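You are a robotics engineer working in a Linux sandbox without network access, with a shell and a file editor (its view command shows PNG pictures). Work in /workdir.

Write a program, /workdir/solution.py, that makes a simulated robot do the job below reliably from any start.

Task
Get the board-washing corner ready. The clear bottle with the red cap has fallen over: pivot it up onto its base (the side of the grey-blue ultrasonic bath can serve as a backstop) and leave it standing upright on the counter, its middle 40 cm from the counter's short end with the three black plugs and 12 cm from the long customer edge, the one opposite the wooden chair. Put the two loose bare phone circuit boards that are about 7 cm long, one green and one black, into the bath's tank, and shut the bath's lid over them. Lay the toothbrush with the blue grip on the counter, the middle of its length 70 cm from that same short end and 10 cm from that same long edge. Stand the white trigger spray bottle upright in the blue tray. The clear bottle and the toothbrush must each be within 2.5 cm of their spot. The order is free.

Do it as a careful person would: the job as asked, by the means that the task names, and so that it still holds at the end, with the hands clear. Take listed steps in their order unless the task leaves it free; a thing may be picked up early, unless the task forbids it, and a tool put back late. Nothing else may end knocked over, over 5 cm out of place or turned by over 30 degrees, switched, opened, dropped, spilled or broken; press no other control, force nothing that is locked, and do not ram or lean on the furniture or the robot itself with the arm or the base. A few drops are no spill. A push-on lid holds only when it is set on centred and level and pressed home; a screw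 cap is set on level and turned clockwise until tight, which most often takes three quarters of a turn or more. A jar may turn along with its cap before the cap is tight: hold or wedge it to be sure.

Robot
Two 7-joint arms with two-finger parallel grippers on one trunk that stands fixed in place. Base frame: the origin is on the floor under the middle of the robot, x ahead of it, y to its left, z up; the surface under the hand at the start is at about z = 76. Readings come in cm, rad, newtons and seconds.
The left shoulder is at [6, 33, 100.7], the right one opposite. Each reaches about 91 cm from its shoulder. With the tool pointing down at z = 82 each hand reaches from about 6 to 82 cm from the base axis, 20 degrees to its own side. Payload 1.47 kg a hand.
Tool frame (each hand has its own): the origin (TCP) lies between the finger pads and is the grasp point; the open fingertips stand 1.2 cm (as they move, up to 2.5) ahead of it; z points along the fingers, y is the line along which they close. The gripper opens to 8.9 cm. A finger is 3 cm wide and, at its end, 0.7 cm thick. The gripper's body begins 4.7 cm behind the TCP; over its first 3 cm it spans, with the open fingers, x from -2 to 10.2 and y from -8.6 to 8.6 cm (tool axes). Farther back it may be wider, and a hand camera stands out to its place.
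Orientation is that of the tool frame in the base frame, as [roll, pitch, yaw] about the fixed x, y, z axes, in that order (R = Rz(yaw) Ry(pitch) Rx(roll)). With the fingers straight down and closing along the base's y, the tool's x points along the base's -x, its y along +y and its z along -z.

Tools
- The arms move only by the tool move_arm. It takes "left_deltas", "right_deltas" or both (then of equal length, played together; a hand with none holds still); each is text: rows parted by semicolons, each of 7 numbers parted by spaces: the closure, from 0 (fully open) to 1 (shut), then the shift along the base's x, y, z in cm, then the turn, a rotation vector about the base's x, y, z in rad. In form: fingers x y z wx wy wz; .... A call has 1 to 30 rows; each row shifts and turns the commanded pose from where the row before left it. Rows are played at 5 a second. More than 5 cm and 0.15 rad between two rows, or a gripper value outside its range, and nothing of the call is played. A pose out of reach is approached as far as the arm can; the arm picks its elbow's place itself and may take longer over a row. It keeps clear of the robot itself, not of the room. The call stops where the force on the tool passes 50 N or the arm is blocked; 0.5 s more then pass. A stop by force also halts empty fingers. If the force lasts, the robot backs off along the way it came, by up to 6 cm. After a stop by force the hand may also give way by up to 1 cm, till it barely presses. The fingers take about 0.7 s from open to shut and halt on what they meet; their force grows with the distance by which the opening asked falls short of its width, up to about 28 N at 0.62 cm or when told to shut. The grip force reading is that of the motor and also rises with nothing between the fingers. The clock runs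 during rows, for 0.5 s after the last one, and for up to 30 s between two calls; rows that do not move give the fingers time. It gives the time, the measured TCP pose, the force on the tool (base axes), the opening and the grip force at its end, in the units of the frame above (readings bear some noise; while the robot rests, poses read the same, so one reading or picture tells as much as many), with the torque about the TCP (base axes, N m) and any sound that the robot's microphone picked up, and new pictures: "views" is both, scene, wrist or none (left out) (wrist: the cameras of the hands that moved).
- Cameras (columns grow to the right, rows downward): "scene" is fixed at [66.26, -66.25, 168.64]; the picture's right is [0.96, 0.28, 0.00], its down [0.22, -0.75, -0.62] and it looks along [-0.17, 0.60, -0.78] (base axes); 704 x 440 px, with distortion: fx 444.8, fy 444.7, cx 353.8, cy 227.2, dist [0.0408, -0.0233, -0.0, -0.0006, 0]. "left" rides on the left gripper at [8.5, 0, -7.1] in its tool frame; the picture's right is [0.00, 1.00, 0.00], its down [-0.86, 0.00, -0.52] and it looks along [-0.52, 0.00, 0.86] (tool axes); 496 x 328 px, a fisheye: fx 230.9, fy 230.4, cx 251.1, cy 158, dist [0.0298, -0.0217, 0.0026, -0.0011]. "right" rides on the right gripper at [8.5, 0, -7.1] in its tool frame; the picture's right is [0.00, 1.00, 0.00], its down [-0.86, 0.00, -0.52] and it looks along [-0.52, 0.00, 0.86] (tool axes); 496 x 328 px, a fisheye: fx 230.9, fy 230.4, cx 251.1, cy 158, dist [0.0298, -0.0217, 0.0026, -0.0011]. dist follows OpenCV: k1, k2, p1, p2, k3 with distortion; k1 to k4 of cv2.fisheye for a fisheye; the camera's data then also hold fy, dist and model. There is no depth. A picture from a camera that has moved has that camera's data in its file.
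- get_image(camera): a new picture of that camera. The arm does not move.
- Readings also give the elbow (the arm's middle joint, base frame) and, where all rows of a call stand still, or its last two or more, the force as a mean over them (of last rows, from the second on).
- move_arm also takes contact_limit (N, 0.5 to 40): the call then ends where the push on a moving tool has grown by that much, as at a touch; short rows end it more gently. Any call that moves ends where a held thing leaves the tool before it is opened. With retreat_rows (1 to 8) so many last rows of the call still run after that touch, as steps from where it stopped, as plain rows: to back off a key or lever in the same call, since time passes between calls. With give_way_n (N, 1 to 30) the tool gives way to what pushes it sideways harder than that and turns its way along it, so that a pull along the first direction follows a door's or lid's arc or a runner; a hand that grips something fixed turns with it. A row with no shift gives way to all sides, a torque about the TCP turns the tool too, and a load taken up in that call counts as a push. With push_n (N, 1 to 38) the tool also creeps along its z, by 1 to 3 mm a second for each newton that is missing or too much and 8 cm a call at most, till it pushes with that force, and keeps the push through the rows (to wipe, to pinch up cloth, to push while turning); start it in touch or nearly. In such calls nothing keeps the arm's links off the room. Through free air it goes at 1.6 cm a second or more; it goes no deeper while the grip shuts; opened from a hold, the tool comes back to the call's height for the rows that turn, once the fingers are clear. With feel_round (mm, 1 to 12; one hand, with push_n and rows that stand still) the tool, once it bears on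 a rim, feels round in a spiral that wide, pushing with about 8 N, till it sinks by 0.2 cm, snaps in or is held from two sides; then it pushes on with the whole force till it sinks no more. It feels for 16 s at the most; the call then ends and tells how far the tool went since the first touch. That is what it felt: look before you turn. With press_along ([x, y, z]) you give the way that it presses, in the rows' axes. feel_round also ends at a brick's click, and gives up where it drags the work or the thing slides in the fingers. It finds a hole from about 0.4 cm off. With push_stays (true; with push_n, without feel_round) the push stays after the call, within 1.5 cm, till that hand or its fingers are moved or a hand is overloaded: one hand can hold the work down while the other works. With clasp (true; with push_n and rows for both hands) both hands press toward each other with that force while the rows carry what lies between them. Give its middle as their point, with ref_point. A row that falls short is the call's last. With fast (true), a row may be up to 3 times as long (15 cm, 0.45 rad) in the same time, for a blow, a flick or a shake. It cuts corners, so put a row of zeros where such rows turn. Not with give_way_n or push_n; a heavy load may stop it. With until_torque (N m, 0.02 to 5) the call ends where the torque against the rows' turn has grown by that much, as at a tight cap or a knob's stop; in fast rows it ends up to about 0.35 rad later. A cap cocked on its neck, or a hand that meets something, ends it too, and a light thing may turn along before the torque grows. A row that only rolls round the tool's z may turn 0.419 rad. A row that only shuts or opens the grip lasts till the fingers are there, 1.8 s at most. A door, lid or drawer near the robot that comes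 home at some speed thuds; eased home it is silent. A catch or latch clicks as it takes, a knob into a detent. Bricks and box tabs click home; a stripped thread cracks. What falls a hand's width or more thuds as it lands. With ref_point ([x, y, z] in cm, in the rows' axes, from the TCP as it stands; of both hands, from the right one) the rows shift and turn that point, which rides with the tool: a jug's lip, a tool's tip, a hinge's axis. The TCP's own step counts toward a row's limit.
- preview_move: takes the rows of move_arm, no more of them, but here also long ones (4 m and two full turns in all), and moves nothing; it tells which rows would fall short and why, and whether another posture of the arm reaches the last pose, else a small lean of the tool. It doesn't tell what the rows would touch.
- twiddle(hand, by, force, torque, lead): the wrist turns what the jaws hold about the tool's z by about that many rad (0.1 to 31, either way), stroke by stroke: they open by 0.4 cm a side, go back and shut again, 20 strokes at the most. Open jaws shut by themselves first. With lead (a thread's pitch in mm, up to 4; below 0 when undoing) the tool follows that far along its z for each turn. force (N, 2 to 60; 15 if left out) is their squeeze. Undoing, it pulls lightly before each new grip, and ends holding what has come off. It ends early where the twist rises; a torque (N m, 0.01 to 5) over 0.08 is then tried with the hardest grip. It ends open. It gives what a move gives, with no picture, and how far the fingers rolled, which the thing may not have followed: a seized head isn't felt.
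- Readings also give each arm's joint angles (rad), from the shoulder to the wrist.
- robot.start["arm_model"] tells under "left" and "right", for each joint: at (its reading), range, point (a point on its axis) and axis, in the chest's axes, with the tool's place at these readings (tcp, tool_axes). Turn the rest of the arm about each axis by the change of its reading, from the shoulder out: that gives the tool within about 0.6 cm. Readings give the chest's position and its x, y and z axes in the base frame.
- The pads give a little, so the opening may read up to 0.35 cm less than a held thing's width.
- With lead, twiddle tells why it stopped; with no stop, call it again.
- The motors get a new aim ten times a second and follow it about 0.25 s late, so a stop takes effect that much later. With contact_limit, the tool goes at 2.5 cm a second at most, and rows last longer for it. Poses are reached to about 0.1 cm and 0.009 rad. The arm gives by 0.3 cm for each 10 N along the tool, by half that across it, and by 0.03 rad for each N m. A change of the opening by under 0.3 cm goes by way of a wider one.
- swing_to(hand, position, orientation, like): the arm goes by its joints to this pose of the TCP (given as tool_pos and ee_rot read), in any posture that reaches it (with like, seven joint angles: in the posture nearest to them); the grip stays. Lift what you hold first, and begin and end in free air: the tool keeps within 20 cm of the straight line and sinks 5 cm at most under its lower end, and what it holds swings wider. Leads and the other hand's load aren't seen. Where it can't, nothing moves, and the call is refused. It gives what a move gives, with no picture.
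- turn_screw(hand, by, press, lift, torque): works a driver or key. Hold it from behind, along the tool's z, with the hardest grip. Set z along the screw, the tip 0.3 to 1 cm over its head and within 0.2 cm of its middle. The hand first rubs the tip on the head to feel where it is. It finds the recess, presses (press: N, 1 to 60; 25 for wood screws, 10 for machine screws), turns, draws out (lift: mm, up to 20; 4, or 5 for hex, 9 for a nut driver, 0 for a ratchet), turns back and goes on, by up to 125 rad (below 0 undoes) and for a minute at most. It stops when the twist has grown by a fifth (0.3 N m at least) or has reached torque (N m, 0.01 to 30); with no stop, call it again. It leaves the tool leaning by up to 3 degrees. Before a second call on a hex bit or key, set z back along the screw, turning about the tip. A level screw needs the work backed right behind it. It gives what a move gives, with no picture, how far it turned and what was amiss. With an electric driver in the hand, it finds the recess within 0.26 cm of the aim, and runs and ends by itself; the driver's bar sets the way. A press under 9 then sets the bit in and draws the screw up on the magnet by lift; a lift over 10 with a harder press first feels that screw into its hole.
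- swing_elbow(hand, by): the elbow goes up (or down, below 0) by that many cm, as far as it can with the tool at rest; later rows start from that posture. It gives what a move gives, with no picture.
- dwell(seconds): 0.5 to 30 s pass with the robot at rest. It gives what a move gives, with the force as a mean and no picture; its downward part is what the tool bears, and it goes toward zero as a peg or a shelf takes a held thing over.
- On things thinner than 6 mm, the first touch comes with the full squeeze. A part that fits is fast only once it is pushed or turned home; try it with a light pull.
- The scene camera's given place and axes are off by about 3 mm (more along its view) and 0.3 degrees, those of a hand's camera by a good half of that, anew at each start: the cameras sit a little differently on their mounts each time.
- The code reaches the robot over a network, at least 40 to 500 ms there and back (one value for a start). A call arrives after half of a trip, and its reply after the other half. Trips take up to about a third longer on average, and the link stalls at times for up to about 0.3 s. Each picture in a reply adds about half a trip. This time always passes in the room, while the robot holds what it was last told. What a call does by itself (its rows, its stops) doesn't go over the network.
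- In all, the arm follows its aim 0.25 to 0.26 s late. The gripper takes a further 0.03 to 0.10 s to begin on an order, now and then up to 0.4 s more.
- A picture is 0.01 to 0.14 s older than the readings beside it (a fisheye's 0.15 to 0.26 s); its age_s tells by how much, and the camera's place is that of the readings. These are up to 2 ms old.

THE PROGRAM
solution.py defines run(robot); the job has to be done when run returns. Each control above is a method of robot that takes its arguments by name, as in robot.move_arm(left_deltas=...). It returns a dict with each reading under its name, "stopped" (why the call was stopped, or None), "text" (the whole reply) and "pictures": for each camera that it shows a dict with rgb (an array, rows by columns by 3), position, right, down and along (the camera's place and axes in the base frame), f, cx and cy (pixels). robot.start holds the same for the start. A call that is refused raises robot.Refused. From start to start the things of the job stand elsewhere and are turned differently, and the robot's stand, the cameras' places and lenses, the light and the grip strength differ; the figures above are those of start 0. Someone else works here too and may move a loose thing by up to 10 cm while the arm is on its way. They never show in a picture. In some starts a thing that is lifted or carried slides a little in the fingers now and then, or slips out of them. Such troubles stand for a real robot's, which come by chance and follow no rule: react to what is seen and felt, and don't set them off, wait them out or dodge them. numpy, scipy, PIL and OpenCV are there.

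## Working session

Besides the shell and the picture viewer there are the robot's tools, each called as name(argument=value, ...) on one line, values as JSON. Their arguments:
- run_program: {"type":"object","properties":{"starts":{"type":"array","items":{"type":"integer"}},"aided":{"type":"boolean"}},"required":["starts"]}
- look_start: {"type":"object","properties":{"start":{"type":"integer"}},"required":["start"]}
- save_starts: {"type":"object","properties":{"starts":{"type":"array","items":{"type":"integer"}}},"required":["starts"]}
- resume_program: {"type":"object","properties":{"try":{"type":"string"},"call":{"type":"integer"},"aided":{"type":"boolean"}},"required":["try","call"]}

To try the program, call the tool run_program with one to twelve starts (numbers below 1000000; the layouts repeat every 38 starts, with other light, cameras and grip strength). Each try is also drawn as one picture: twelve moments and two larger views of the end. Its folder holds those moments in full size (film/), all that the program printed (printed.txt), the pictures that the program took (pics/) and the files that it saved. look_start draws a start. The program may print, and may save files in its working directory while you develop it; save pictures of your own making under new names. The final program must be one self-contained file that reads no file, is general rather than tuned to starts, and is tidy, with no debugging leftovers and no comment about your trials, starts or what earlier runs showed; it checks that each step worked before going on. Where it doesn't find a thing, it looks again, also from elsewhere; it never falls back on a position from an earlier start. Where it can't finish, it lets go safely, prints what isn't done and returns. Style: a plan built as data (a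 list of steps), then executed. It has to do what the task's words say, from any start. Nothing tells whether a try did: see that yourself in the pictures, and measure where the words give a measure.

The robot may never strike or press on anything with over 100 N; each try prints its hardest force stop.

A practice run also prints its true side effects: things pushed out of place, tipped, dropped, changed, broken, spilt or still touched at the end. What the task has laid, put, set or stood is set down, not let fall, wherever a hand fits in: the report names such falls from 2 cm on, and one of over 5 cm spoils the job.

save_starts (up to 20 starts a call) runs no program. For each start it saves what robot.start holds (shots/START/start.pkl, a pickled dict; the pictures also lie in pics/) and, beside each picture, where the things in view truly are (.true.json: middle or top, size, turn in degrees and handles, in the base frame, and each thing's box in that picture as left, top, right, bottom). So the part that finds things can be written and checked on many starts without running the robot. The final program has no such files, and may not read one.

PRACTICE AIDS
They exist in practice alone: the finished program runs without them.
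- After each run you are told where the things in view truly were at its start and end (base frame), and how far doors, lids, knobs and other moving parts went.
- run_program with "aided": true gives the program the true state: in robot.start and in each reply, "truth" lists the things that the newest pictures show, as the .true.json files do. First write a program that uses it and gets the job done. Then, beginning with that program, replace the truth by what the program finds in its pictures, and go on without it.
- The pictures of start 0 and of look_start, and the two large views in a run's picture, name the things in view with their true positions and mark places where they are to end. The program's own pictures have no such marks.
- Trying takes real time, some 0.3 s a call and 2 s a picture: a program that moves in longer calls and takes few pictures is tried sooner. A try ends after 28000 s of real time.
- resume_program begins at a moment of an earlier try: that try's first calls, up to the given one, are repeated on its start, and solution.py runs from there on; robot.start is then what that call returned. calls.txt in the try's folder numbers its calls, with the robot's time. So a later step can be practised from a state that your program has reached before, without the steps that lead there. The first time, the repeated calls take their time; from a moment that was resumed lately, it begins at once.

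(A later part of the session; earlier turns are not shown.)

```bash
cd /workdir && grep -v '^      track\|^      detect' runs/034_start243/log.txt | cut -c1-210 | sed -n 1,140p
```

```text
      [look 0]
== find the counter and the bath (real 1 s)
      counter m0.24 sh1.00 d0.80 err spots [-0.2 -0.6] [-0.2 -0.6]
    #1 sw r t32 [25.97, -60.02, 118.03] F [-0.2, -0.6, -0.2] q [-0.9 -0.4 -0.   1.8 -0.   1.7 -0. ] w 8.87 lim   
    #2 mo l t38 [41.83, 38.49, 114.01] F [-0.2, 0.1, 0.9] q [ 0.2 -0.7 -0.3  2.3 -0.2  1.2  0. ] w 8.87 lim   
    #3 mo l t39 [41.82, 38.5, 114.01] F [-0.27, -0.14, -0.15] q [ 0.2 -0.7 -0.3  2.3 -0.2  1.2  0. ] w 8.87 lim   
      [look 1]
    #4 sw l t47 [25.95, 60.02, 117.93] F [-0.8, -0.8, 0.0] q [-0.9 -0.4 -0.   1.8 -0.   1.7 -0.1] w 8.87 lim   
    #5 mo r t52 [49.97, -7.18, 114.06] F [0.1, -0.6, 0.5] q [-0.7 -0.4  1.1  1.8  0.2  1.1  0.3] w 8.87 lim   
    #6 mo r t53 [49.96, -7.19, 114.06] F [-0.11, -0.07, -0.02] q [-0.7 -0.4  1.1  1.8  0.2  1.1  0.3] w 8.87 lim   
      [look 2]
    #7 mo r t60 [39.95, -43.09, 113.93] F [-0.1, -0.3, -0.5] q [-0.5 -0.7  0.1  2.3  0.3  1.2 -0.5] w 8.87 lim   
    #8 mo r t61 [39.96, -43.05, 113.94] F [0.01, -0.15, -0.05] q [-0.5 -0.7  0.1  2.3  0.3  1.2 -0.5] w 8.87 lim   
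      [look 3]
== put the green board into the tank if it lies free (real 187 s)
    #9 sw r t64 [26.03, -60.01, 118.0] F [-0.9, 0.5, 0.0] q [-0.9 -0.4 -0.1  1.8 -0.   1.7 -0. ] w 8.87 lim   
    #10 mo l t65 [25.98, 59.99, 117.93] F [0.15, 0.11, -0.01] q [-0.9 -0.4 -0.   1.8 -0.   1.7 -0.1] w 8.59 lim   
    #11 mo l t69 [41.6, 42.98, 86.48] F [-0.1, 0.6, -0.5] q [-0.9 -0.2  0.6  2.6  0.2  0.8  1.2] w 8.59 lim   
    #12 mo l t70 [41.58, 43.01, 86.5] F [0.21, 0.01, -0.01] q [-0.9 -0.2  0.6  2.6  0.2  0.8  1.2] w 8.59 lim   
      [look 4]
    #13 preview every row is in reach
    #14 mo l t73 [41.31, 43.08, 86.35] F [0.1, -0.5, 0.3] q [-0.9 -0.2  0.6  2.6  0.2  0.8  1.2] w 8.59 lim   
    #15 mo l t77 [41.37, 43.01, 78.46] F [0.2, 0.7, -0.3] q [-0.9  0.   0.6  2.6 -0.   0.5  1.3] w 8.59 lim 3  
    #16 mo l t80 [41.44, 43.25, 77.37] F [0.6, -0.3, 0.2] q [-0.9  0.1  0.6  2.6 -0.1  0.4  1.4] w 8.59 lim 3 TOUCH 
    #17 mo l t82 [41.47, 43.25, 77.85] F [-0.86, -0.66, 5.6] q [-0.9  0.1  0.6  2.6 -0.1  0.5  1.4] w 7.21 lim   
  INJECT green board at 46.7 of 55.5 (lift 22.5)
    #18 mo l t88 [41.42, 42.92, 100.22] F [1.0, -0.1, -0.9] q [-0.8 -0.4  0.5  2.3  0.2  1.2  1.1] w 7.21 lim   
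    #19 mo l t91 [64.16, 28.35, 101.01] F [0.2, -0.9, 0.2] q [-0.5  0.5  0.7  1.4 -0.3  1.4  0.6] w 7.72 lim   ['heard: thud']
    #20 mo l t92 [64.18, 28.38, 101.01] F [-0.37, 0.03, -0.11] q [-0.5  0.5  0.7  1.4 -0.3  1.4  0.6] w 5.99 lim   
    #21 mo l t94 [64.19, 28.38, 101.01] F [-0.01, -0.03, 0.08] q [-0.5  0.5  0.7  1.4 -0.3  1.4  0.6] w 5.99 lim   
    #22 mo l t96 [64.19, 28.38, 101.01] F [-0.12, 0.04, -0.05] q [-0.5  0.5  0.7  1.4 -0.3  1.4  0.6] w 8.52 lim   
    #23 mo l t98 [64.26, 28.39, 106.01] F [0.0, -0.9, 0.0] q [-0.4  0.5  0.7  1.3 -0.3  1.5  0.6] w 8.52 lim   
put the green board into the tank if it lies free: the left arm injected: the held thing left the tool
== put the green board into the tank if it lies free (real 247 s)
    #24 mo l t99 [64.26, 28.39, 106.01] F [-0.22, 0.02, 0.08] q [-0.4  0.5  0.7  1.3 -0.3  1.5  0.6] w 8.89 lim   
    #25 mo l t101 [50.25, 28.19, 113.91] F [0.1, 1.1, 0.0] q [-0.5 -0.6  0.5  2.3  0.4  0.8 -0.2] w 8.89 lim   
    #26 mo l t102 [50.26, 28.18, 113.92] F [0.26, 0.19, 0.22] q [-0.5 -0.6  0.5  2.3  0.4  0.8 -0.2] w 8.89 lim   
      [look 5]
put the green board into the tank if it lies free: no free way to handle the green board was found
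== put the black board into the tank if it lies free (real 259 s)
put the black board into the tank if it lies free: no free way to handle the black board was found
== pivot the bottle up onto its base (real 260 s)
    #27 sw l t107 [41.35, 24.9, 114.01] F [0.1, 0.4, 0.5] q [-0.9 -0.9  0.7  2.1  0.6  1.6 -0.3] w 8.89 lim   
    #28 mo l t108 [41.36, 24.93, 114.0] F [0.17, -0.05, 0.08] q [-0.9 -0.9  0.7  2.1  0.6  1.6 -0.3] w 6.39 lim   
    #29 mo l t111 [41.41, 25.04, 88.44] F [-0.8, 0.3, -0.2] q [-0.9 -0.8  1.1  2.7  1.   0.9 -0.5] w 6.39 lim   
    #30 mo l t112 [41.43, 25.02, 88.46] F [0.24, 0.17, -0.26] q [-0.9 -0.8  1.1  2.7  1.   0.9 -0.5] w 6.39 lim   
      [look 6]
    #31 preview every row is in reach
    #32 mo l t115 [41.35, 24.89, 88.49] F [-0.2, 0.4, -0.1] q [-0.9 -0.9  1.1  2.7  1.   0.9 -0.5] w 6.39 lim   
    #33 mo l t120 [43.2, 24.78, 79.61] F [-0.5, -0.1, -0.9] q [-1.2 -0.6  1.6  2.6  1.2  0.6 -0.6] w 6.39 lim 3  
    #34 mo l t122 [43.19, 24.79, 79.61] F [0.09, -0.07, -0.01] q [-1.2 -0.6  1.6  2.6  1.2  0.6 -0.6] w 3.39 lim   
    #35 mo l t124 [41.4, 25.27, 82.3] F [-1.0, -0.4, 1.8] q [-1.1 -0.7  1.4  2.6  1.   0.8 -0.5] w 3.39 lim   
    #36 mo l t125 [41.4, 25.27, 82.29] F [0.3, -0.31, 0.57] q [-1.1 -0.7  1.4  2.6  1.   0.8 -0.5] w 3.39 lim   
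    #37 mo l t127 [40.85, 25.97, 84.92] F [0.0, 0.9, 0.6] q [-1.2 -0.7  1.4  2.5  0.8  1.1 -0.5] w 3.39 lim   
    #38 mo l t128 [40.85, 25.97, 84.9] F [0.05, 0.27, 1.51] q [-1.2 -0.7  1.4  2.5  0.8  1.1 -0.5] w 3.39 lim   
    #39 mo l t130 [41.23, 27.07, 87.43] F [-0.1, 0.7, 0.8] q [-1.4 -0.6  1.4  2.3  0.6  1.3 -0.5] w 3.39 lim   
    #40 mo l t131 [41.23, 27.07, 87.42] F [-0.07, -0.25, 0.86] q [-1.4 -0.6  1.4  2.3  0.6  1.3 -0.5] w 3.39 lim   
    #41 mo l t133 [42.12, 28.12, 89.66] F [-0.4, -0.8, 0.9] q [-1.6 -0.6  1.6  2.1  0.4  1.4 -0.5] w 3.39 lim   
    #42 mo l t134 [42.11, 28.11, 89.65] F [-1.03, 0.27, 1.91] q [-1.6 -0.6  1.6  2.1  0.4  1.4 -0.5] w 3.39 lim   
    #43 mo l t136 [43.51, 28.91, 91.51] F [0.7, 0.6, 0.7] q [-1.8 -0.6  1.8  2.   0.3  1.6 -0.6] w 3.39 lim   
    #44 mo l t137 [43.46, 28.89, 91.55] F [0.81, -0.08, 0.28] q [-1.8 -0.6  1.7  2.   0.3  1.6 -0.6] w 3.39 lim   
    #45 mo l t139 [45.57, 29.28, 93.09] F [1.6, 0.1, 1.2] q [-1.9 -0.7  1.9  1.8  0.2  1.7 -0.8] w 3.39 lim   
    #46 mo l t140 [45.56, 29.27, 93.09] F [0.34, 0.44, 1.57] q [-1.9 -0.7  1.9  1.8  0.2  1.7 -0.8] w 3.39 lim   
    #47 mo l t142 [47.33, 28.65, 94.26] F [1.5, 0.4, 3.1] q [-2.  -0.8  2.   1.6  0.1  1.8 -0.9] w 3.39 lim   
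    #48 mo l t143 [47.33, 28.65, 94.25] F [1.14, 0.42, 3.28] q [-2.  -0.8  2.   1.6  0.1  1.8 -0.9] w 3.39 lim   
    #49 mo l t145 [49.31, 26.97, 95.16] F [0.8, 0.7, 5.8] q [-1.9 -0.9  2.   1.5 -0.   1.8 -1. ] w 3.39 lim   
    #50 mo l t146 [49.31, 26.97, 95.16] F [1.06, 1.07, 5.64] q [-1.9 -0.9  2.   1.5 -0.   1.8 -1. ] w 3.39 lim   
    #51 mo l t148 [50.71, 24.41, 95.59] F [3.0, 1.3, 6.5] q [-1.8 -0.9  2.   1.6 -0.2  1.7 -1.1] w 3.39 lim   
    #52 mo l t149 [50.72, 24.41, 95.59] F [1.58, 0.8, 7.22] q [-1.8 -0.9  2.   1.6 -0.2  1.7 -1.1] w 3.39 lim   
    #53 mo l t151 [50.6, 21.37, 95.66] F [2.4, 1.2, 4.3] q [-1.6 -0.9  2.   1.7 -0.4  1.5 -1.1] w 3.39 lim   
    #54 mo l t152 [50.6, 21.36, 95.66] F [1.52, 0.11, 4.86] q [-1.6 -0.9  2.   1.7 -0.4  1.5 -1.1] w 3.39 lim   
    #55 mo l t154 [49.77, 20.0, 95.54] F [2.0, -0.1, 4.8] q [-1.5 -0.9  2.   1.9 -0.5  1.4 -1. ] w 3.39 lim   
    #56 mo l t155 [49.77, 20.0, 95.54] F [1.43, -0.5, 4.74] q [-1.5 -0.9  2.   1.9 -0.5  1.4 -1. ] w 3.39 lim   
    #57 mo l t157 [49.77, 19.99, 95.53] F [0.22, 0.0, -0.1] q [-1.5 -0.9  2.   1.9 -0.5  1.4 -1. ] w 6.35 lim   
    #58 mo l t158 [49.73, 20.18, 101.88] F [0.2, 0.7, -0.1] q [-1.4 -0.8  1.9  1.9 -0.6  1.5 -1.1] w 6.35 lim   
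    #59 mo l t160 [49.73, 20.18, 101.86] F [0.29, -0.16, 0.38] q [-1.4 -0.8  1.9  1.9 -0.6  1.5 -1.1] w 6.35 lim   
      [look 7]
    #60 mo l t162 [49.73, 20.18, 101.86] F [0.07, -0.02, 0.0] q [-1.4 -0.8  1.9  1.9 -0.6  1.5 -1.1] w 8.9 lim   
    #61 mo l t167 [44.95, 21.18, 113.92] F [0.0, -0.2, 0.0] q [-0.7 -0.8  0.7  2.1  0.5  1.3 -0.2] w 8.9 lim   
    #62 mo l t168 [44.96, 21.18, 113.91] F [0.16, -0.23, 0.11] q [-0.7 -0.8  0.7  2.1  0.5  1.3 -0.2] w 8.9 lim   
      [look 8]
== stand the bottle clear of the boards (real 393 s)
    #63 mo l t171 [44.92, 21.17, 113.91] F [-0.26, -0.07, 0.06] q [-0.7 -0.8  0.7  2.1  0.5  1.3 -0.2] w 6.38 lim   
    #64 mo l t173 [49.76, 20.43, 104.7] F [-0.1, -0.1, 0.0] q [-1.1 -0.3  1.2  1.9  0.3  1.4  0. ] w 6.38 lim   
    #65 mo l t174 [49.74, 20.38, 104.69] F [-0.34, 0.22, 0.14] q [-1.1 -0.3  1.2  1.9  0.3  1.4  0. ] w 6.38 lim   
      [look 9]
    #66 preview every row is in reach
    #67 mo l t176 [49.83, 20.4, 104.69] F [0.3, -0.1, 0.3] q [-1.1 -0.3  1.2  1.9  0.3  1.4  0.1] w 6.38 lim   
    #68 mo l t180 [50.02, 20.21, 95.71] F [0.0, -0.3, -0.6] q [-1.2 -0.2  1.4  2.1  0.2  1.1  0.1] w 6.38 lim 3  
    #69 mo l t183 [50.02, 20.22, 95.72] F [0.08, 0.29, 0.23] q [-1.2 -0.2  1.4  2.1  0.2  1.1  0.1] w 3.42 lim   
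    #70 mo l t184 [49.83, 20.29, 96.47] F [-0.9, 0.2, -2.4] q [-1.2 -0.2  1.4  2.1  0.2  1.1  0.1] w 3.42 lim   
    #71 mo l t186 [49.83, 20.32, 96.5] F [-0.13, -0.01, -2.59] q [-1.2 -0.2  1.4  2.1  0.2  1.1  0.1] w 3.42 lim   
    #72 mo l t190 [52.99, 12.87, 96.5] F [-0.8, 0.2, -1.6] q [-1.6 -0.4  1.9  1.9  0.4  1.2  0.1] w 3.42 lim 1.8199999999999998  
    #73 mo l t191 [53.0, 12.87, 96.53] F [-0.16, -0.48, -2.22] q [-1.6 -0.4  1.9  1.9  0.4  1.2  0.1] w 3.42 lim   
    #74 mo l t192 [52.99, 12.87, 96.53] F [0.1, 0.02, -2.48] q [-1.6 -0.4  1.9  1.9  0.4  1.2  0.1] w 3.42 lim   
      [look 10]
    #75 mo l t194 [53.02, 12.85, 96.28] F [0.5, 0.1, -2.1] q [-1.6 -0.4  1.9  1.9  0.4  1.2  0.1] w 3.42 lim 3.5  
    #76 mo l t196 [53.0, 12.87, 95.72] F [0.0, 0.3, -1.8] q [-1.6 -0.4  1.9  1.9  0.4  1.2  0.1] w 3.42 lim 3.5 TOUCH 
    #77 mo l t197 [53.01, 12.87, 95.72] F [-0.19, 0.08, -0.6] q [-1.6 -0.4  1.9  1.9  0.4  1.2  0.1] w 6.37 lim   
    #78 mo l t199 [52.96, 12.69, 101.59] F [-0.1, 0.0, 0.4] q [-1.6 -0.3  1.8  1.8  0.3  1.3  0.2] w 6.37 lim   
    #79 mo l t200 [52.96, 12.69, 101.58] F [-0.12, -0.23, 0.33] q [-1.6 -0.3  1.8  1.8  0.3  1.3  0.2] w 6.37 lim   
      [look 11]
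== put the green board into the tank (real 450 s)
    #80 mo l t203 [52.95, 12.76, 113.94] F [0.0, 0.1, 0.6] q [-1.8 -0.4  1.9  1.3  0.4  1.7  0.2] w 6.37 lim   
    #81 sw l t207 [54.73, 34.4, 114.02] F [0.1, 0.5, -0.2] q [ 0.9 -0.2 -0.8  1.8 -0.1  1.3  2.7] w 6.37 lim   
    #82 mo l t208 [54.72, 34.41, 114.03] F [-0.2, -0.07, 0.0] q [ 0.9 -0.2 -0.8  1.8 -0.1  1.3  2.7] w 6.0 lim   
    #83 mo l t210 [54.8, 34.38, 87.08] F [0.1, -0.5, 0.6] q [ 0.9  0.1 -0.9  2.3  0.4  0.6  2.3] w 6.0 lim   
    #84 mo l t211 [54.8, 34.33, 87.05] F [-0.15, -0.11, -0.14] q [ 0.9  0.1 -0.9  2.3  0.4  0.6  2.3] w 6.0 lim   
      [look 12]
    #85 preview every row is in reach
    #86 mo l t214 [54.96, 34.25, 87.02] F [-0.3, 0.3, 0.3] q [ 0.9  0.1 -0.9  2.3  0.4  0.6  2.3] w 6.0 lim   
    #87 mo l t218 [56.98, 33.28, 79.36] F [-0.3, 0.2, 0.0] q [ 0.7  0.4 -0.7  2.2  0.9  0.5  2. ] w 6.0 lim 3  
    #88 mo l t220 [57.1, 33.35, 78.44] F [-0.4, -0.7, 0.6] q [ 0.7  0.4 -0.7  2.2  0.9  0.5  2. ] w 6.0 lim 3 TOUCH 
    #89 mo l t223 [57.06, 33.39, 78.69] F [-0.31, -0.25, 2.76] q [ 0.7  0.4 -0.7  2.2  0.9  0.5  2. ] w 4.4 lim   
  INJECT green board at 4.8 of 11.1 (lift 0.9)
    #90 mo l t224 [57.01, 33.3, 79.39] F [0.8, -0.2, -0.3] q [ 0.7  0.4 -0.7  2.2  0.9  0.5  2. ] w 4.4 lim   
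    #91 mo l t225 [53.79, 39.19, 79.6] F [-0.1, 0.2, -0.2] q [ 0.5  0.3 -0.7  2.3  0.8  0.6  1.5] w 4.89 lim   
    #92 mo l t227 [53.78, 39.22, 79.59] F [0.0, -0.14, -0.01] q [ 0.5  0.3 -0.7  2.3  0.8  0.6  1.5] w 3.19 lim   
    #93 mo l t229 [53.78, 39.22, 79.58] F [0.01, 0.07, -0.13] q [ 0.5  0.3 -0.7  2.3  0.8  0.6  1.5] w 3.19 lim   
    #94 mo l t230 [53.76, 39.24, 79.6] F [-0.15, 0.03, -0.13] q [ 0.5  0.3 -0.7  2.3  0.8  0.6  1.5] w 6.02 lim   
    #95 mo l t232 [53.83, 39.28, 84.53] F [0.5, -0.2, -0.3] q [ 0.6  0.2 -0.8  2.3  0.6  0.7  1.7] w 6.02 lim   
put the green board into the tank: the left arm injected: the held thing left the tool
== put the green board into the tank (real 491 s)
    #96 mo l t233 [53.84, 39.28, 84.53] F [-0.03, -0.06, -0.03] q [ 0.6  0.2 -0.8  2.3  0.6  0.7  1.7] w 8.89 lim   
    #97 mo l t238 [49.77, 37.86, 114.02] F [0.4, 0.4, -0.4] q [ 0.8 -0.6 -0.7  2.1 -0.5  1.2  0.2] w 8.89 lim   
    #98 mo l t239 [49.77, 37.88, 114.0] F [0.0, -0.06, 0.02] q [ 0.8 -0.6 -0.7  2.1 -0.5  1.2  0.2] w 8.89 lim   
      [look 13]
    #99 mo l t242 [49.77, 37.88, 114.0] F [-0.23, -0.01, 0.13] q [ 0.8 -0.6 -0.7  2.1 -0.5  1.2  0.2] w 5.98 lim   
    #100 mo l t248 [54.87, 34.7, 87.1] F [0.1, 0.2, -0.9] q [ 0.5  0.1 -0.6  2.3  0.4  0.5  2.3] w 5.98 lim   
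    #101 mo l t249 [54.86, 34.69, 87.12] F [0.15, -0.09, -0.19] q [ 0.5  0.1 -0.6  2.3  0.4  0.5  2.3] w 5.98 lim   
      [look 14]
    #102 preview every row is in reach
    #103 mo l t251 [54.61, 34.37, 86.97] F [-1.3, -0.6, -0.7] q [ 0.5  0.1 -0.6  2.3  0.3  0.5  2.4] w 5.98 lim   
    #104 mo l t256 [56.84, 33.27, 79.33] F [0.0, -0.8, 0.8] q [ 0.5  0.4 -0.5  2.3  0.7  0.4  2.1] w 5.98 lim 3  
    #105 mo l t257 [56.74, 33.36, 78.44] F [-0.1, 1.0, 0.5] q [ 0.5  0.4 -0.5  2.3  0.7  0.4  2.1] w 5.98 lim 3 TOUCH 
    #106 mo l t260 [56.7, 33.32, 78.69] F [-0.19, 0.21, 2.67] q [ 0.5  0.4 -0.5  2.3  0.7  0.4  2.1] w 4.38 lim   
    #107 mo l t261 [56.72, 33.37, 79.38] F [-0.3, 0.0, -0.7] q [ 0.5  0.3 -0.5  2.3  0.7  0.4  2.1] w 4.38 lim   
    #108 mo l t263 [52.11, 42.29, 79.67] F [0.6, 0.6, -0.5] q [ 0.2  0.3 -0.4  2.3  0.7  0.6  1.3] w 4.38 lim   
    #109 mo l t264 [52.13, 42.26, 79.66] F [0.32, 0.03, -0.11] q [ 0.2  0.3 -0.4  2.3  0.7  0.6  1.3] w 4.38 lim   
      [look 15]
```

```bash
cd /workdir && grep -B3 -A1 'left the tool' runs/034_start230/log.txt | grep -v '^      track\|^      detect' | cut -c1-330 | head -70; grep 'track bath\|detect bath' runs/034_start230/log.txt | head -3
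```

```text
    #21 mo l t89 [61.22, 20.73, 100.73] F [-0.1, -0.03, -0.04] q [-0.3  0.4  0.6  1.5 -0.2  1.3  0.5] w 6.0 lim   
    #22 mo l t91 [61.22, 20.73, 100.73] F [0.04, 0.05, 0.1] q [-0.3  0.4  0.6  1.5 -0.2  1.3  0.5] w 8.52 lim   
    #23 mo l t92 [61.26, 20.71, 105.83] F [-0.3, 0.0, 0.2] q [-0.3  0.4  0.6  1.4 -0.2  1.5  0.5] w 8.52 lim   
put the green board into the tank if it lies free: the left arm injected: the held thing left the tool
== put the green board into the tank if it lies free (real 243 s)
--
    #34 mo l t115 [51.41, 27.7, 77.51] F [0.0, -0.6, 0.5] q [-0.1  0.3  0.2  2.2 -0.2  0.7  2.6] w 8.6 lim 3 TOUCH 
    #35 mo l t117 [51.48, 27.59, 78.0] F [0.05, -0.31, 4.2] q [-0.1  0.3  0.2  2.2 -0.2  0.7  2.6] w 7.22 lim   
  INJECT black board at 39.2 of 45.3 (lift 22.5)
    #36 mo l t121 [51.34, 27.64, 90.9] F [-1.1, -0.5, 0.9] q [-0.1  0.1  0.2  2.1 -0.1  1.   2.4] w 6.02 lim  stopped in row 15 (left hand): the held thing left the tool; the commanded pose is now the measured one ['heard: thud']
    #37 mo l t122 [51.29, 27.63, 90.78] F [0.08, -0.04, 0.03] q [-0.1  0.1  0.2  2.1 -0.1  1.   2.4] w 6.02 lim   
    #38 mo l t124 [51.29, 27.63, 90.78] F [-0.25, -0.04, -0.05] q [-0.1  0.1  0.2  2.1 -0.1  1.   2.4] w 8.52 lim   
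    #39 mo l t125 [51.21, 27.52, 95.87] F [-0.7, -0.5, -0.6] q [-0.1  0.   0.2  2.  -0.1  1.2  2.4] w 8.52 lim   
put the black board into the tank if it lies free: the left arm stopped in row 15 (left hand): the held thing left the tool; the commanded pose is now the measured one
== put the black board into the tank if it lies free (real 303 s)
--
    #48 mo l t149 [49.13, 26.68, 78.45] F [-0.9, 0.1, -0.1] q [-0.   0.3  0.2  2.3 -0.2  0.7  2.5] w 8.6 lim 3  
    #49 mo l t151 [49.32, 26.61, 77.54] F [0.6, 0.3, 1.3] q [-0.   0.3  0.2  2.3 -0.2  0.7  2.5] w 8.6 lim 3 TOUCH 
    #50 mo l t153 [49.39, 26.51, 78.01] F [-1.04, 0.52, 4.97] q [-0.   0.3  0.2  2.3 -0.2  0.7  2.5] w 7.22 lim   
    #51 mo l t156 [49.22, 26.63, 90.84] F [-0.9, 0.1, 0.5] q [-0.   0.   0.2  2.2 -0.1  1.   2.3] w 6.22 lim  stopped in row 15 (left hand): the held thing left the tool; the commanded pose is now the measured one 
    #52 mo l t158 [49.26, 26.58, 90.83] F [-0.05, -0.2, -0.17] q [-0.   0.   0.2  2.2 -0.1  1.   2.3] w 5.95 lim   
    #53 mo l t159 [49.25, 26.58, 90.83] F [-0.31, 0.1, 0.04] q [-0.   0.   0.2  2.2 -0.1  1.   2.3] w 8.55 lim   
    #54 mo l t161 [49.2, 26.65, 95.75] F [0.1, 0.5, -0.5] q [-0.  -0.   0.2  2.1 -0.1  1.2  2.3] w 8.55 lim   
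put the black board into the tank if it lies free: the left arm stopped in row 15 (left hand): the held thing left the tool; the commanded pose is now the measured one
== put the black board into the tank if it lies free (real 360 s)
--
    #63 mo l t182 [48.2, 23.14, 78.27] F [-0.3, -0.6, -0.5] q [ 0.5  0.2 -0.3  2.4  0.1  0.5 -0.9] w 8.55 lim 3  
    #64 mo l t184 [48.12, 23.07, 77.39] F [-1.0, 0.6, 0.7] q [ 0.5  0.2 -0.3  2.4  0.1  0.5 -0.9] w 8.55 lim 3 TOUCH 
    #65 mo l t186 [48.26, 23.05, 77.85] F [-0.74, 0.5, 3.14] q [ 0.5  0.2 -0.3  2.4  0.1  0.5 -0.9] w 7.21 lim   
    #66 mo l t190 [48.03, 23.02, 90.91] F [-0.4, 0.0, 0.0] q [ 0.5 -0.1 -0.3  2.3 -0.   0.9 -0.8] w 5.89 lim  stopped in row 15 (left hand): the held thing left the tool; the commanded pose is now the measured one 
    #67 mo l t191 [48.04, 23.03, 90.87] F [-0.17, -0.2, 0.01] q [ 0.5 -0.1 -0.3  2.3 -0.   0.9 -0.8] w 5.98 lim   
    #68 mo l t192 [48.04, 23.02, 90.87] F [0.19, -0.16, -0.1] q [ 0.5 -0.1 -0.3  2.3 -0.   0.9 -0.8] w 8.58 lim   
    #69 mo l t194 [47.99, 23.05, 95.88] F [0.1, -0.4, 0.3] q [ 0.5 -0.1 -0.2  2.2 -0.   1.1 -0.8] w 8.58 lim   
put the black board into the tank if it lies free: the left arm stopped in row 15 (left hand): the held thing left the tool; the commanded pose is now the measured one
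== put the black board into the tank if it lies free (real 411 s)
--
    #78 mo l t213 [48.12, 22.87, 78.25] F [-0.2, 0.3, 0.2] q [ 0.4  0.2 -0.2  2.4  0.1  0.5 -0.8] w 8.53 lim 3  
    #79 mo l t215 [48.08, 22.78, 77.34] F [0.3, 0.3, 0.2] q [ 0.4  0.2 -0.2  2.4  0.1  0.5 -0.8] w 8.64 lim 3 TOUCH 
    #80 mo l t217 [48.09, 22.78, 77.84] F [-1.37, 0.26, 5.27] q [ 0.4  0.2 -0.2  2.4  0.1  0.5 -0.8] w 7.21 lim   
    #81 mo l t222 [48.15, 22.71, 94.69] F [-0.2, 1.1, 0.6] q [ 0.4 -0.1 -0.2  2.2 -0.   1.  -0.8] w 6.43 lim  stopped in row 19 (left hand): the held thing left the tool; the commanded pose is now the measured one ['heard: thud']
    #82 mo l t224 [48.08, 22.71, 94.57] F [-0.05, -0.02, 0.11] q [ 0.4 -0.1 -0.2  2.2 -0.   1.  -0.8] w 6.04 lim   
    #83 mo l t225 [48.08, 22.71, 94.57] F [0.22, 0.08, 0.04] q [ 0.4 -0.1 -0.2  2.2 -0.   1.  -0.8] w 8.52 lim   
    #84 mo l t226 [48.01, 22.74, 99.59] F [0.1, -0.6, 0.0] q [ 0.4 -0.1 -0.2  2.1 -0.   1.2 -0.8] w 8.52 lim   
put the black board into the tank if it lies free: the left arm stopped in row 19 (left hand): the held thing left the tool; the commanded pose is now the measured one
== pivot the bottle up onto its base (real 465 s)
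--
    #153 mo l t346 [52.96, 30.95, 79.55] F [-0.17, -0.09, 0.07] q [-1.   0.7  1.   2.  -0.1  0.9 -2. ] w 3.17 lim   
    #154 mo l t347 [52.96, 30.95, 79.55] F [-0.18, -0.04, -0.05] q [-1.   0.7  1.   2.  -0.1  0.9 -2. ] w 6.01 lim   
    #155 mo l t349 [52.98, 30.85, 84.7] F [0.2, -0.1, -0.3] q [-1.1  0.6  1.   2.  -0.   1.1 -2. ] w 6.01 lim   
put the green board into the tank: the left arm injected: the held thing left the tool
== put the green board into the tank (real 679 s)
      detect bath m0.09 sh0.60 d1.84 [68.2 15.2 76. ] 0 err [-0.3  0.2  0. ] 0 stale 8.4s
      track bath m0.05 sh0.69 d1.17 [69.1 15.2 76. ] 0 err [0.6 0.2 0. ] 0 stale 3.3s
      track bath m0.08 sh1.00 d1.04 [68.3 15.  76. ] 2 err [-0.2  0.   0. ] 2 stale 2.4s
```

```bash
cd /workdir && for f in runs/0[123]*/log.txt; do grep -H '^    #.*left the tool' $f | sed 's/F \[.*\] q \[.*\] w/w/' | cut -c1-190; done | grep -v inject | sed 's/runs\///; s/\/log.txt://' | head -80
```

```text
011_start50    #22 mo l t55 [64.57, 29.73, 100.78] w 6.44 lim  stopped in row 14 (left hand): the held thing left the tool; the commanded pose is now the measured one ['heard: 
011_start58    #24 mo l t56 [73.4, 20.62, 101.25] w 6.32 lim  stopped in row 17 (left hand): the held thing left the tool; the commanded pose is now the measured one 
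013_start0    #143 mo r t356 [44.62, -18.71, 81.7] w 0.0 lim 3.5 stopped in row 2 (right hand): the held thing left the tool; the commanded pose is now the measured one 
015_start102    #166 mo r t376 [66.88, -17.33, 79.9] w 0.0 lim  stopped in row 3 (right hand): the held thing left the tool; the commanded pose is now the measured one 
015_start102    #181 mo r t408 [66.98, -17.61, 80.42] w 0.0 lim  stopped in row 3 (right hand): the held thing left the tool; the commanded pose is now the measured one 
015_start105    #106 mo l t251 [75.08, 20.13, 101.18] w 5.97 lim  stopped in row 26 (left hand): the held thing left the tool; the commanded pose is now the measured one 
015_start77    #19 mo l t64 [45.2, 25.6, 88.16] w 6.0 lim  stopped in row 12 (left hand): the held thing left the tool; the commanded pose is now the measured one 
015_start77    #68 mo l t170 [55.07, 30.5, 78.18] w 5.93 lim  stopped in row 6 (left hand): the held thing left the tool; the commanded pose is now the measured one 
015_start81    #117 mo l t292 [43.32, 26.62, 94.53] w 5.89 lim  stopped in row 19 (left hand): the held thing left the tool; the commanded pose is now the measured one ['heard:
015_start87    #167 mo l t355 [48.72, 46.24, 88.08] w 6.35 lim  stopped in row 12 (left hand): the held thing left the tool; the commanded pose is now the measured one 
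015_start94    #19 mo l t64 [50.7, 29.2, 92.29] w 6.48 lim  stopped in row 17 (left hand): the held thing left the tool; the commanded pose is now the measured one ['heard: thu
016_start115    #19 mo l t82 [44.99, 25.75, 83.12] w 6.11 lim  stopped in row 7 (left hand): the held thing left the tool; the commanded pose is now the measured one 
016_start115    #53 mo l t170 [53.29, 33.58, 93.96] w 6.01 lim  stopped in row 18 (left hand): the held thing left the tool; the commanded pose is now the measured one ['heard:
016_start115    #71 mo l t219 [74.67, 15.21, 100.03] w 6.0 lim 3.5 stopped in row 2 (left hand): the held thing left the tool; the commanded pose is now the measured one ['hear
019_start164    #102 mo l t254 [57.57, 41.44, 95.21] w 6.3 lim  stopped in row 20 (left hand): the held thing left the tool; the commanded pose is now the measured one ['heard:
019_start164    #117 mo l t292 [58.16, 42.99, 90.01] w 5.96 lim  stopped in row 14 (left hand): the held thing left the tool; the commanded pose is now the measured one 
019_start164    #162 mo r t396 [56.48, -14.34, 82.76] w 0.0 lim  stopped in row 12 (right hand): the held thing left the tool; the commanded pose is now the measured one 
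019_start164    #234 mo l t571 [56.05, 36.75, 100.54] w 6.21 lim  stopped in row 7 (left hand): the held thing left the tool; the commanded pose is now the measured one ['heard
019_start165    #143 mo r t399 [71.92, -17.17, 79.52] w 0.01 lim  stopped in row 6 (right hand): the held thing left the tool; the commanded pose is now the measured one 
031_start177    #20 mo r t65 [77.22, -12.2, 82.78] w 0.0 lim  stopped in row 1 (right hand): the held thing left the tool; the commanded pose is now the measured one 
032_start172    #17 mo r t76 [77.18, -16.73, 82.65] w 0.0 lim  stopped in row 5 (right hand): the held thing left the tool; the commanded pose is now the measured one 
033_start217    #20 mo l t98 [58.49, 26.8, 100.56] w 6.32 lim  stopped in row 7 (left hand): the held thing left the tool; the commanded pose is now the measured one ['heard: t
033_start221    #91 mo l t263 [58.5, 18.54, 100.47] w 6.31 lim  stopped in row 8 (left hand): the held thing left the tool; the commanded pose is now the measured one ['heard: 
033_start223    #47 mo l t167 [61.62, 43.19, 100.25] w 5.95 lim  stopped in row 24 (left hand): the held thing left the tool; the commanded pose is now the measured one ['heard
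034_start228    #129 mo l t323 [69.34, 20.08, 85.85] w 6.45 lim 3.5 stopped in row 18 (left hand): the held thing left the tool; the commanded pose is now the measured one 
034_start228    #171 mo l t420 [55.65, 21.26, 100.52] w 6.0 lim  stopped in row 7 (left hand): the held thing left the tool; the commanded pose is now the measured one ['heard:
034_start230    #36 mo l t121 [51.34, 27.64, 90.9] w 6.02 lim  stopped in row 15 (left hand): the held thing left the tool; the commanded pose is now the measured one ['heard: 
034_start230    #51 mo l t156 [49.22, 26.63, 90.84] w 6.22 lim  stopped in row 15 (left hand): the held thing left the tool; the commanded pose is now the measured one 
034_start230    #66 mo l t190 [48.03, 23.02, 90.91] w 5.89 lim  stopped in row 15 (left hand): the held thing left the tool; the commanded pose is now the measured one 
034_start230    #81 mo l t222 [48.15, 22.71, 94.69] w 6.43 lim  stopped in row 19 (left hand): the held thing left the tool; the commanded pose is now the measured one ['heard:
034_start232    #40 mo l t131 [54.89, 36.26, 95.45] w 5.96 lim  stopped in row 20 (left hand): the held thing left the tool; the commanded pose is now the measured one 
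034_start232    #199 mo l t478 [58.57, 35.08, 85.12] w 5.99 lim  stopped in row 9 (left hand): the held thing left the tool; the commanded pose is now the measured one 
034_start240    #35 mo l t117 [50.61, 39.57, 91.51] w 6.23 lim  stopped in row 16 (left hand): the held thing left the tool; the commanded pose is now the measured one ['heard:
034_start240    #151 mo l t344 [63.32, 35.58, 100.57] w 5.99 lim  stopped in row 9 (left hand): the held thing left the tool; the commanded pose is now the measured one ['heard
034_start241    #78 mo l t244 [64.56, 25.65, 100.82] w 5.97 lim  stopped in row 11 (left hand): the held thing left the tool; the commanded pose is now the measured one 
034_start246    #35 mo l t128 [65.27, 26.8, 100.72] w 6.43 lim  stopped in row 8 (left hand): the held thing left the tool; the commanded pose is now the measured one ['heard: 
034_start247    #36 mo l t142 [43.58, 27.93, 92.0] w 5.95 lim  stopped in row 16 (left hand): the held thing left the tool; the commanded pose is now the measured one ['heard: 
034_start247    #124 mo l t356 [58.67, 24.59, 100.41] w 6.29 lim  stopped in row 5 (left hand): the held thing left the tool; the commanded pose is now the measured one ['heard
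034_start247    #176 mo l t478 [51.62, 28.47, 89.62] w 6.42 lim  stopped in row 14 (left hand): the held thing left the tool; the commanded pose is now the measured one ['heard
034_start247    #210 mo l t563 [50.99, 29.78, 84.43] w 6.04 lim  stopped in row 9 (left hand): the held thing left the tool; the commanded pose is now the measured one 
034_start247    #225 mo l t602 [50.98, 29.96, 100.27] w 6.48 lim  stopped in row 24 (left hand): the held thing left the tool; the commanded pose is now the measured one 
```

```bash
cd /workdir && for r in 241 246; do echo "--- $r"; grep -v '^    #' runs/034_start$r/log.txt | cut -c1-150 | grep -v 'track \(bath\|tray\|brush\|sprayer\|bottle\|counter\)' | head -90; done; ls runs/034_start241/film runs/034_start241/pics | head -60
```

```text
--- 241
      [look 0]
== find the counter and the bath (real 0 s)
      counter m0.24 sh1.00 d0.74 err spots [-0.4 -0.6] [-0.4 -0.6]
      detect bath m0.09 sh0.60 d1.62 [68.4 19.9 76. ] 0 err [-0.1 -0.1  0. ] 0 stale 8.6s
      detect bottle m0.27 sh1.00 d0.67 [62.45 19.5  79.2 ] 179 err [-0.2 -0.2  0.1] -1 2.4s
      detect tray m0.16 sh1.00 d0.92 [ 55.7  -15.55  76.  ] 85 err [-0.6   0.15  0.  ] -2 1.2s
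      detect sprayer m0.18 sh0.92 d1.48 [ 55.28 -60.92  76.  ] -91 err [-0.24 -0.27  0.  ] -3 5.7s
      detect brush m0.05 sh1.00 d1.22 [ 71.63 -15.14  76.  ] 81 err [-0.87 -0.14  0.  ] -1 9.6s
      detect green board m0.30 sh1.00 d0.73 [40.88 31.16 76.  ] -76 err [-0.42 -0.24  0.  ] -1 5.6s
      detect black board None 8.8s
      [look 1]
      track green board m0.27 sh1.00 d0.78 [41.52 31.64 76.  ] -76 err [0.22 0.24 0.  ] -1 2.6s
      detect black board m0.20 sh1.00 d0.80 [56.  27.6 76. ] 20 err [0.2 0.3 0. ] -2 11.7s
      [look 2]
      track green board kept [41.52 31.64 76.  ] -76 err [0.22 0.24 0.  ] -1 0.1s
      [look 3]
== put the green board into the tank if it lies free (real 161 s)
      [look 4]
      track green board m0.29 sh1.00 d0.47 [41.36 31.64 76.  ] -75 err [0.06 0.24 0.  ] -0 3.9s
  INJECT green board at 45.7 of 52.5 (lift 22.5)
put the green board into the tank if it lies free: the left arm injected: the held thing left the tool
== put the green board into the tank if it lies free (real 227 s)
      [look 5]
      detect green board None 1.2s
      track black board kept [56.  27.6 76. ] 20 err [0.2 0.3 0. ] -2 0.0s
      [look 6]
      detect green board None 2.4s
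      track black board kept [56.  27.6 76. ] 20 err [0.2 0.3 0. ] -2 0.0s
      [look 7]
      detect green board None 1.0s
      track black board m0.20 sh1.00 d0.80 [55.92 27.44 76.  ] 22 err [0.12 0.14 0.  ] -0 0.7s
      [look 8]
      detect green board None 1.7s
      track black board m0.21 sh1.00 d0.79 [56.   27.52 76.  ] 21 err [0.2  0.22 0.  ] -1 0.6s
      [look 9]
      detect green board None 2.0s
      track black board m0.19 sh1.00 d0.83 [55.92 27.52 76.  ] 22 err [0.12 0.22 0.  ] -0 1.2s
      [look 10]
      detect green board None 1.1s
      track black board kept [55.92 27.52 76.  ] 22 err [0.12 0.22 0.  ] -0 0.0s
      [look 11]
      detect green board None 0.5s
      [look 12]
      detect green board None 1.7s
      [look 13]
      detect green board None 0.9s
      [look 14]
      detect green board None 0.7s
      [look 15]
      tank None
put the green board into the tank if it lies free: the green board is not to be seen
== put the black board into the tank if it lies free (real 381 s)
      [look 16]
      detect green board None 2.0s
      track black board m0.22 sh1.00 d0.47 [55.36 27.52 76.  ] 21 err [-0.44  0.22  0.  ] -1 1.3s
  INJECT black board at 27.9 of 38.0 (lift 22.5)
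put the black board into the tank if it lies free: the left arm injected: the held thing left the tool
== put the black board into the tank if it lies free (real 446 s)
      [look 17]
      detect green board None 0.7s
      detect black board m0.14 sh1.00 d0.80 [57.12 34.56 76.  ] -173 err [-0.28  0.36  0.  ] 1 2.5s
      [look 18]
      detect green board None 0.7s
      track black board m0.07 sh1.00 d0.47 [57.2  34.16 76.  ] -173 err [-0.2  -0.04  0.  ] 1 0.9s
put the black board into the tank if it lies free: the left arm stopped in row 11 (left hand): the held thing left the tool; the commanded pose is now
== put the black board into the tank if it lies free (real 514 s)
      [look 19]
      detect green board None 1.7s
      detect black board None 4.3s
      [look 20]
      detect green board None 0.8s
      detect black board None 2.4s
      [look 21]
      detect green board None 2.2s
      detect black board None 5.0s
      [look 22]
      detect green board None 0.8s
      detect black board None 3.1s
      [look 23]
      detect green board None 0.6s
      detect black board None 1.8s
      [look 24]
      detect green board None 0.5s
      detect black board None 1.7s
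      [look 25]
      detect green board None 0.3s
      detect black board None 2.4s
      [look 26]
      detect green board None 0.8s
      detect black board None 1.9s
--- 246
      [look 0]
== find the counter and the bath (real 0 s)
      counter m0.21 sh1.00 d1.00 err spots [-0.03 -0.59] [-0.23 -0.58]
      detect bath m0.15 sh1.00 d1.78 [73.77 19.52 76.  ] 1 err [ 0.27 -0.48  0.  ] 1 stale 8.6s
      detect bottle m0.17 sh1.00 d0.91 [68.02 19.21 79.2 ] 179 err [ 0.37 -0.27  0.1 ] -1 3.0s
      detect tray m0.14 sh1.00 d0.90 [ 62.17 -12.53  76.  ] 90 err [ 0.17 -0.53  0.  ] 0 1.2s
      detect sprayer m0.19 sh1.00 d2.01 [ 45.17 -52.04  76.  ] -32 err [-0.12 -0.81  0.  ] -2 5.8s
      detect brush m0.09 sh1.00 d1.22 [ 77.49 -15.1   76.  ] 83 err [-0.01 -0.1   0.  ] 1 17.9s
      detect green board m0.15 sh1.00 d0.97 [51.25 28.28 76.  ] 22 err [ 0.15 -0.32  0.  ] -0 9.3s
      detect black board m0.14 sh1.00 d1.26 [64.05 40.04 76.  ] -113 err [ 0.15 -0.36  0.  ] -0 13.0s
      [look 1]
      track green board m0.26 sh1.00 d0.78 [51.01 29.08 76.  ] 22 err [-0.09  0.48  0.  ] -0 3.5s
      track black board m0.24 sh1.00 d0.82 [63.81 40.84 76.  ] -113 err [-0.09  0.44  0.  ] -0 4.0s
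      [look 2]
      track green board kept [51.01 29.08 76.  ] 22 err [-0.09  0.48  0.  ] -0 0.1s
      track black board kept [63.81 40.84 76.  ] -113 err [-0.09  0.44  0.  ] -0 0.1s
      [look 3]
      track black board kept [63.81 40.84 76.  ] -113 err [-0.09  0.44  0.  ] -0 0.0s
== put the green board into the tank if it lies free (real 182 s)
      [look 4]
      track green board m0.29 sh1.00 d0.47 [50.93 28.6  76.  ] 22 err [-0.17  0.    0.  ] -0 0.8s
      track black board m0.22 sh1.00 d0.60 [63.73 40.28 76.  ] -113 err [-0.17 -0.12  0.  ] -0 0.7s
put the green board into the tank if it lies free: the fingers did not get hold of the green board
== put the green board into the tank if it lies free (real 223 s)
      [look 5]
      track green board None 0.8s
      detect green board m0.29 sh1.00 d0.51 [60.36 30.68 76.  ] 21 err [0.16 0.28 0.  ] -1 1.6s
      track black board kept [63.73 40.28 76.  ] -113 err [-0.17 -0.12  0.  ] -0 0.0s
      [look 6]
      track green board m0.29 sh1.00 d0.47 [60.04 30.36 76.  ] 22 err [-0.16 -0.04  0.  ] -0 0.6s
      track black board m0.23 sh1.00 d0.44 [63.73 40.28 76.  ] -113 err [-0.17 -0.12  0.  ] -0 0.8s
  INJECT green board at 38.5 of 40.7 (lift 22.5)
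put the green board into the tank if it lies free: the left arm stopped in row 8 (left hand): the held thing left the tool; the commanded pose is now 
== put the green board into the tank if it lies free (real 309 s)
      [look 7]
      detect green board m0.19 sh1.00 d0.79 [57.   27.64 76.  ] 112 err [-0.4   0.14  0.  ] 1 2.1s
      track black board kept [63.73 40.28 76.  ] -113 err [-0.17 -0.12  0.  ] -0 0.0s
put the green board into the tank if it lies free: no free way to handle the green board was found
== put the black board into the tank if it lies free (real 322 s)
put the black board into the tank if it lies free: no free way to handle the black board was found
== pivot the bottle up onto its base (real 322 s)
      [look 8]
      track green board m0.22 sh0.95 d0.51 [57.32 27.96 76.  ] 112 err [-0.08  0.46  0.  ] 1 1.2s
      track black board kept [63.73 40.28 76.  ] -113 err [-0.17 -0.12  0.  ] -0 0.0s
      [look 9]
      detect bottle m0.19 sh0.66 d2.83 [55.32 11.6  76.  ] 0 err [ 0.32 -0.6   0.  ] 0 0.6s
      track black board kept [63.73 40.28 76.  ] -113 err [-0.17 -0.12  0.  ] -0 0.0s
== put the green board into the tank (real 432 s)
      [look 10]
      track green board m0.24 sh1.00 d0.47 [57.8  27.48 76.  ] 112 err [ 0.4  -0.02  0.  ] 1 0.7s
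      track black board kept [63.73 40.28 76.  ] -113 err [-0.17 -0.12  0.  ] -0 0.0s
      [look 11]
      track black board kept [63.73 40.28 76.  ] -113 err [-0.17 -0.12  0.  ] -0 0.0s
      [look 12]
      track black board kept [63.73 40.28 76.  ] -113 err [-0.17 -0.12  0.  ] -0 0.1s
== put the black board into the tank (real 516 s)
      [look 13]
      track black board m0.24 sh1.00 d0.48 [64.13 40.52 76.  ] -113 err [0.23 0.12 0.  ] -0 0.4s
  INJECT black board at 6.2 of 8.3 (lift 0.9)
put the black board into the tank: the left arm injected: the held thing left the tool
== put the black board into the tank (real 554 s)
      [look 14]
      detect black board m0.26 sh1.00 d0.78 [63.4  40.52 76.  ] -114 err [0.   0.52 0.  ] -0 2.7s
      [look 15]
      track black board m0.25 sh1.00 d0.47 [63.72 40.12 76.  ] -115 err [0.32 0.12 0.  ] -1 0.5s
      [look 16]
      [look 17]
      track black board m0.25 sh1.00 d0.42 [58.14 35.88 76.  ] -120 err [0.24 0.08 0.  ] -1 0.5s
== put the black board into the tank (real 610 s)
      [look 18]
      track black board kept [58.14 35.88 76.  ] -120 err [0.24 0.08 0.  ] -1 0.0s
  INJECT black board at 35.6 of 45.7 (lift 22.5)
put the black board into the tank: the left arm injected: the held thing left the tool
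== put the black board into the tank (real 663 s)
      [look 19]
      detect black board None 1.6s
      [look 20]
      detect black board None 1.1s
      [look 21]
      detect black board None 1.8s
      [look 22]
      detect black board None 1.6s
      [look 23]
      detect black board None 1.5s
      [look 24]
      detect black board None 1.4s
      [look 25]
      detect black board None 2.0s
      [look 26]
      detect black board None 1.9s
runs/034_start241/film:
00_0s.png
01_383s.png
02_529s.png
03_646s.png
04_694s.png
05_747s.png
06_784s.png
07_818s.png
08_843s.png
09_877s.png
10_893s.png
11_919s.png

runs/034_start241/pics:
000_left.json
000_left.png
000_right.json
000_right.png
000_scene.json
000_scene.png
005_left.json
005_left.png
005_scene.json
005_scene.png
009_right.json
009_right.png
009_scene.json
009_scene.png
012_right.json
012_right.png
012_scene.json
012_scene.png
017_left.json
017_left.png
017_scene.json
017_scene.png
035_left.json
035_left.png
035_scene.json
035_scene.png
037_left.json
037_left.png
037_scene.json
037_scene.png
039_left.json
039_left.png
039_scene.json
039_scene.png
041_left.json
041_left.png
041_scene.json
041_scene.png
043_left.json
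043_left.png
043_scene.json
043_scene.png
045_left.json
045_left.png
045_scene.json
```

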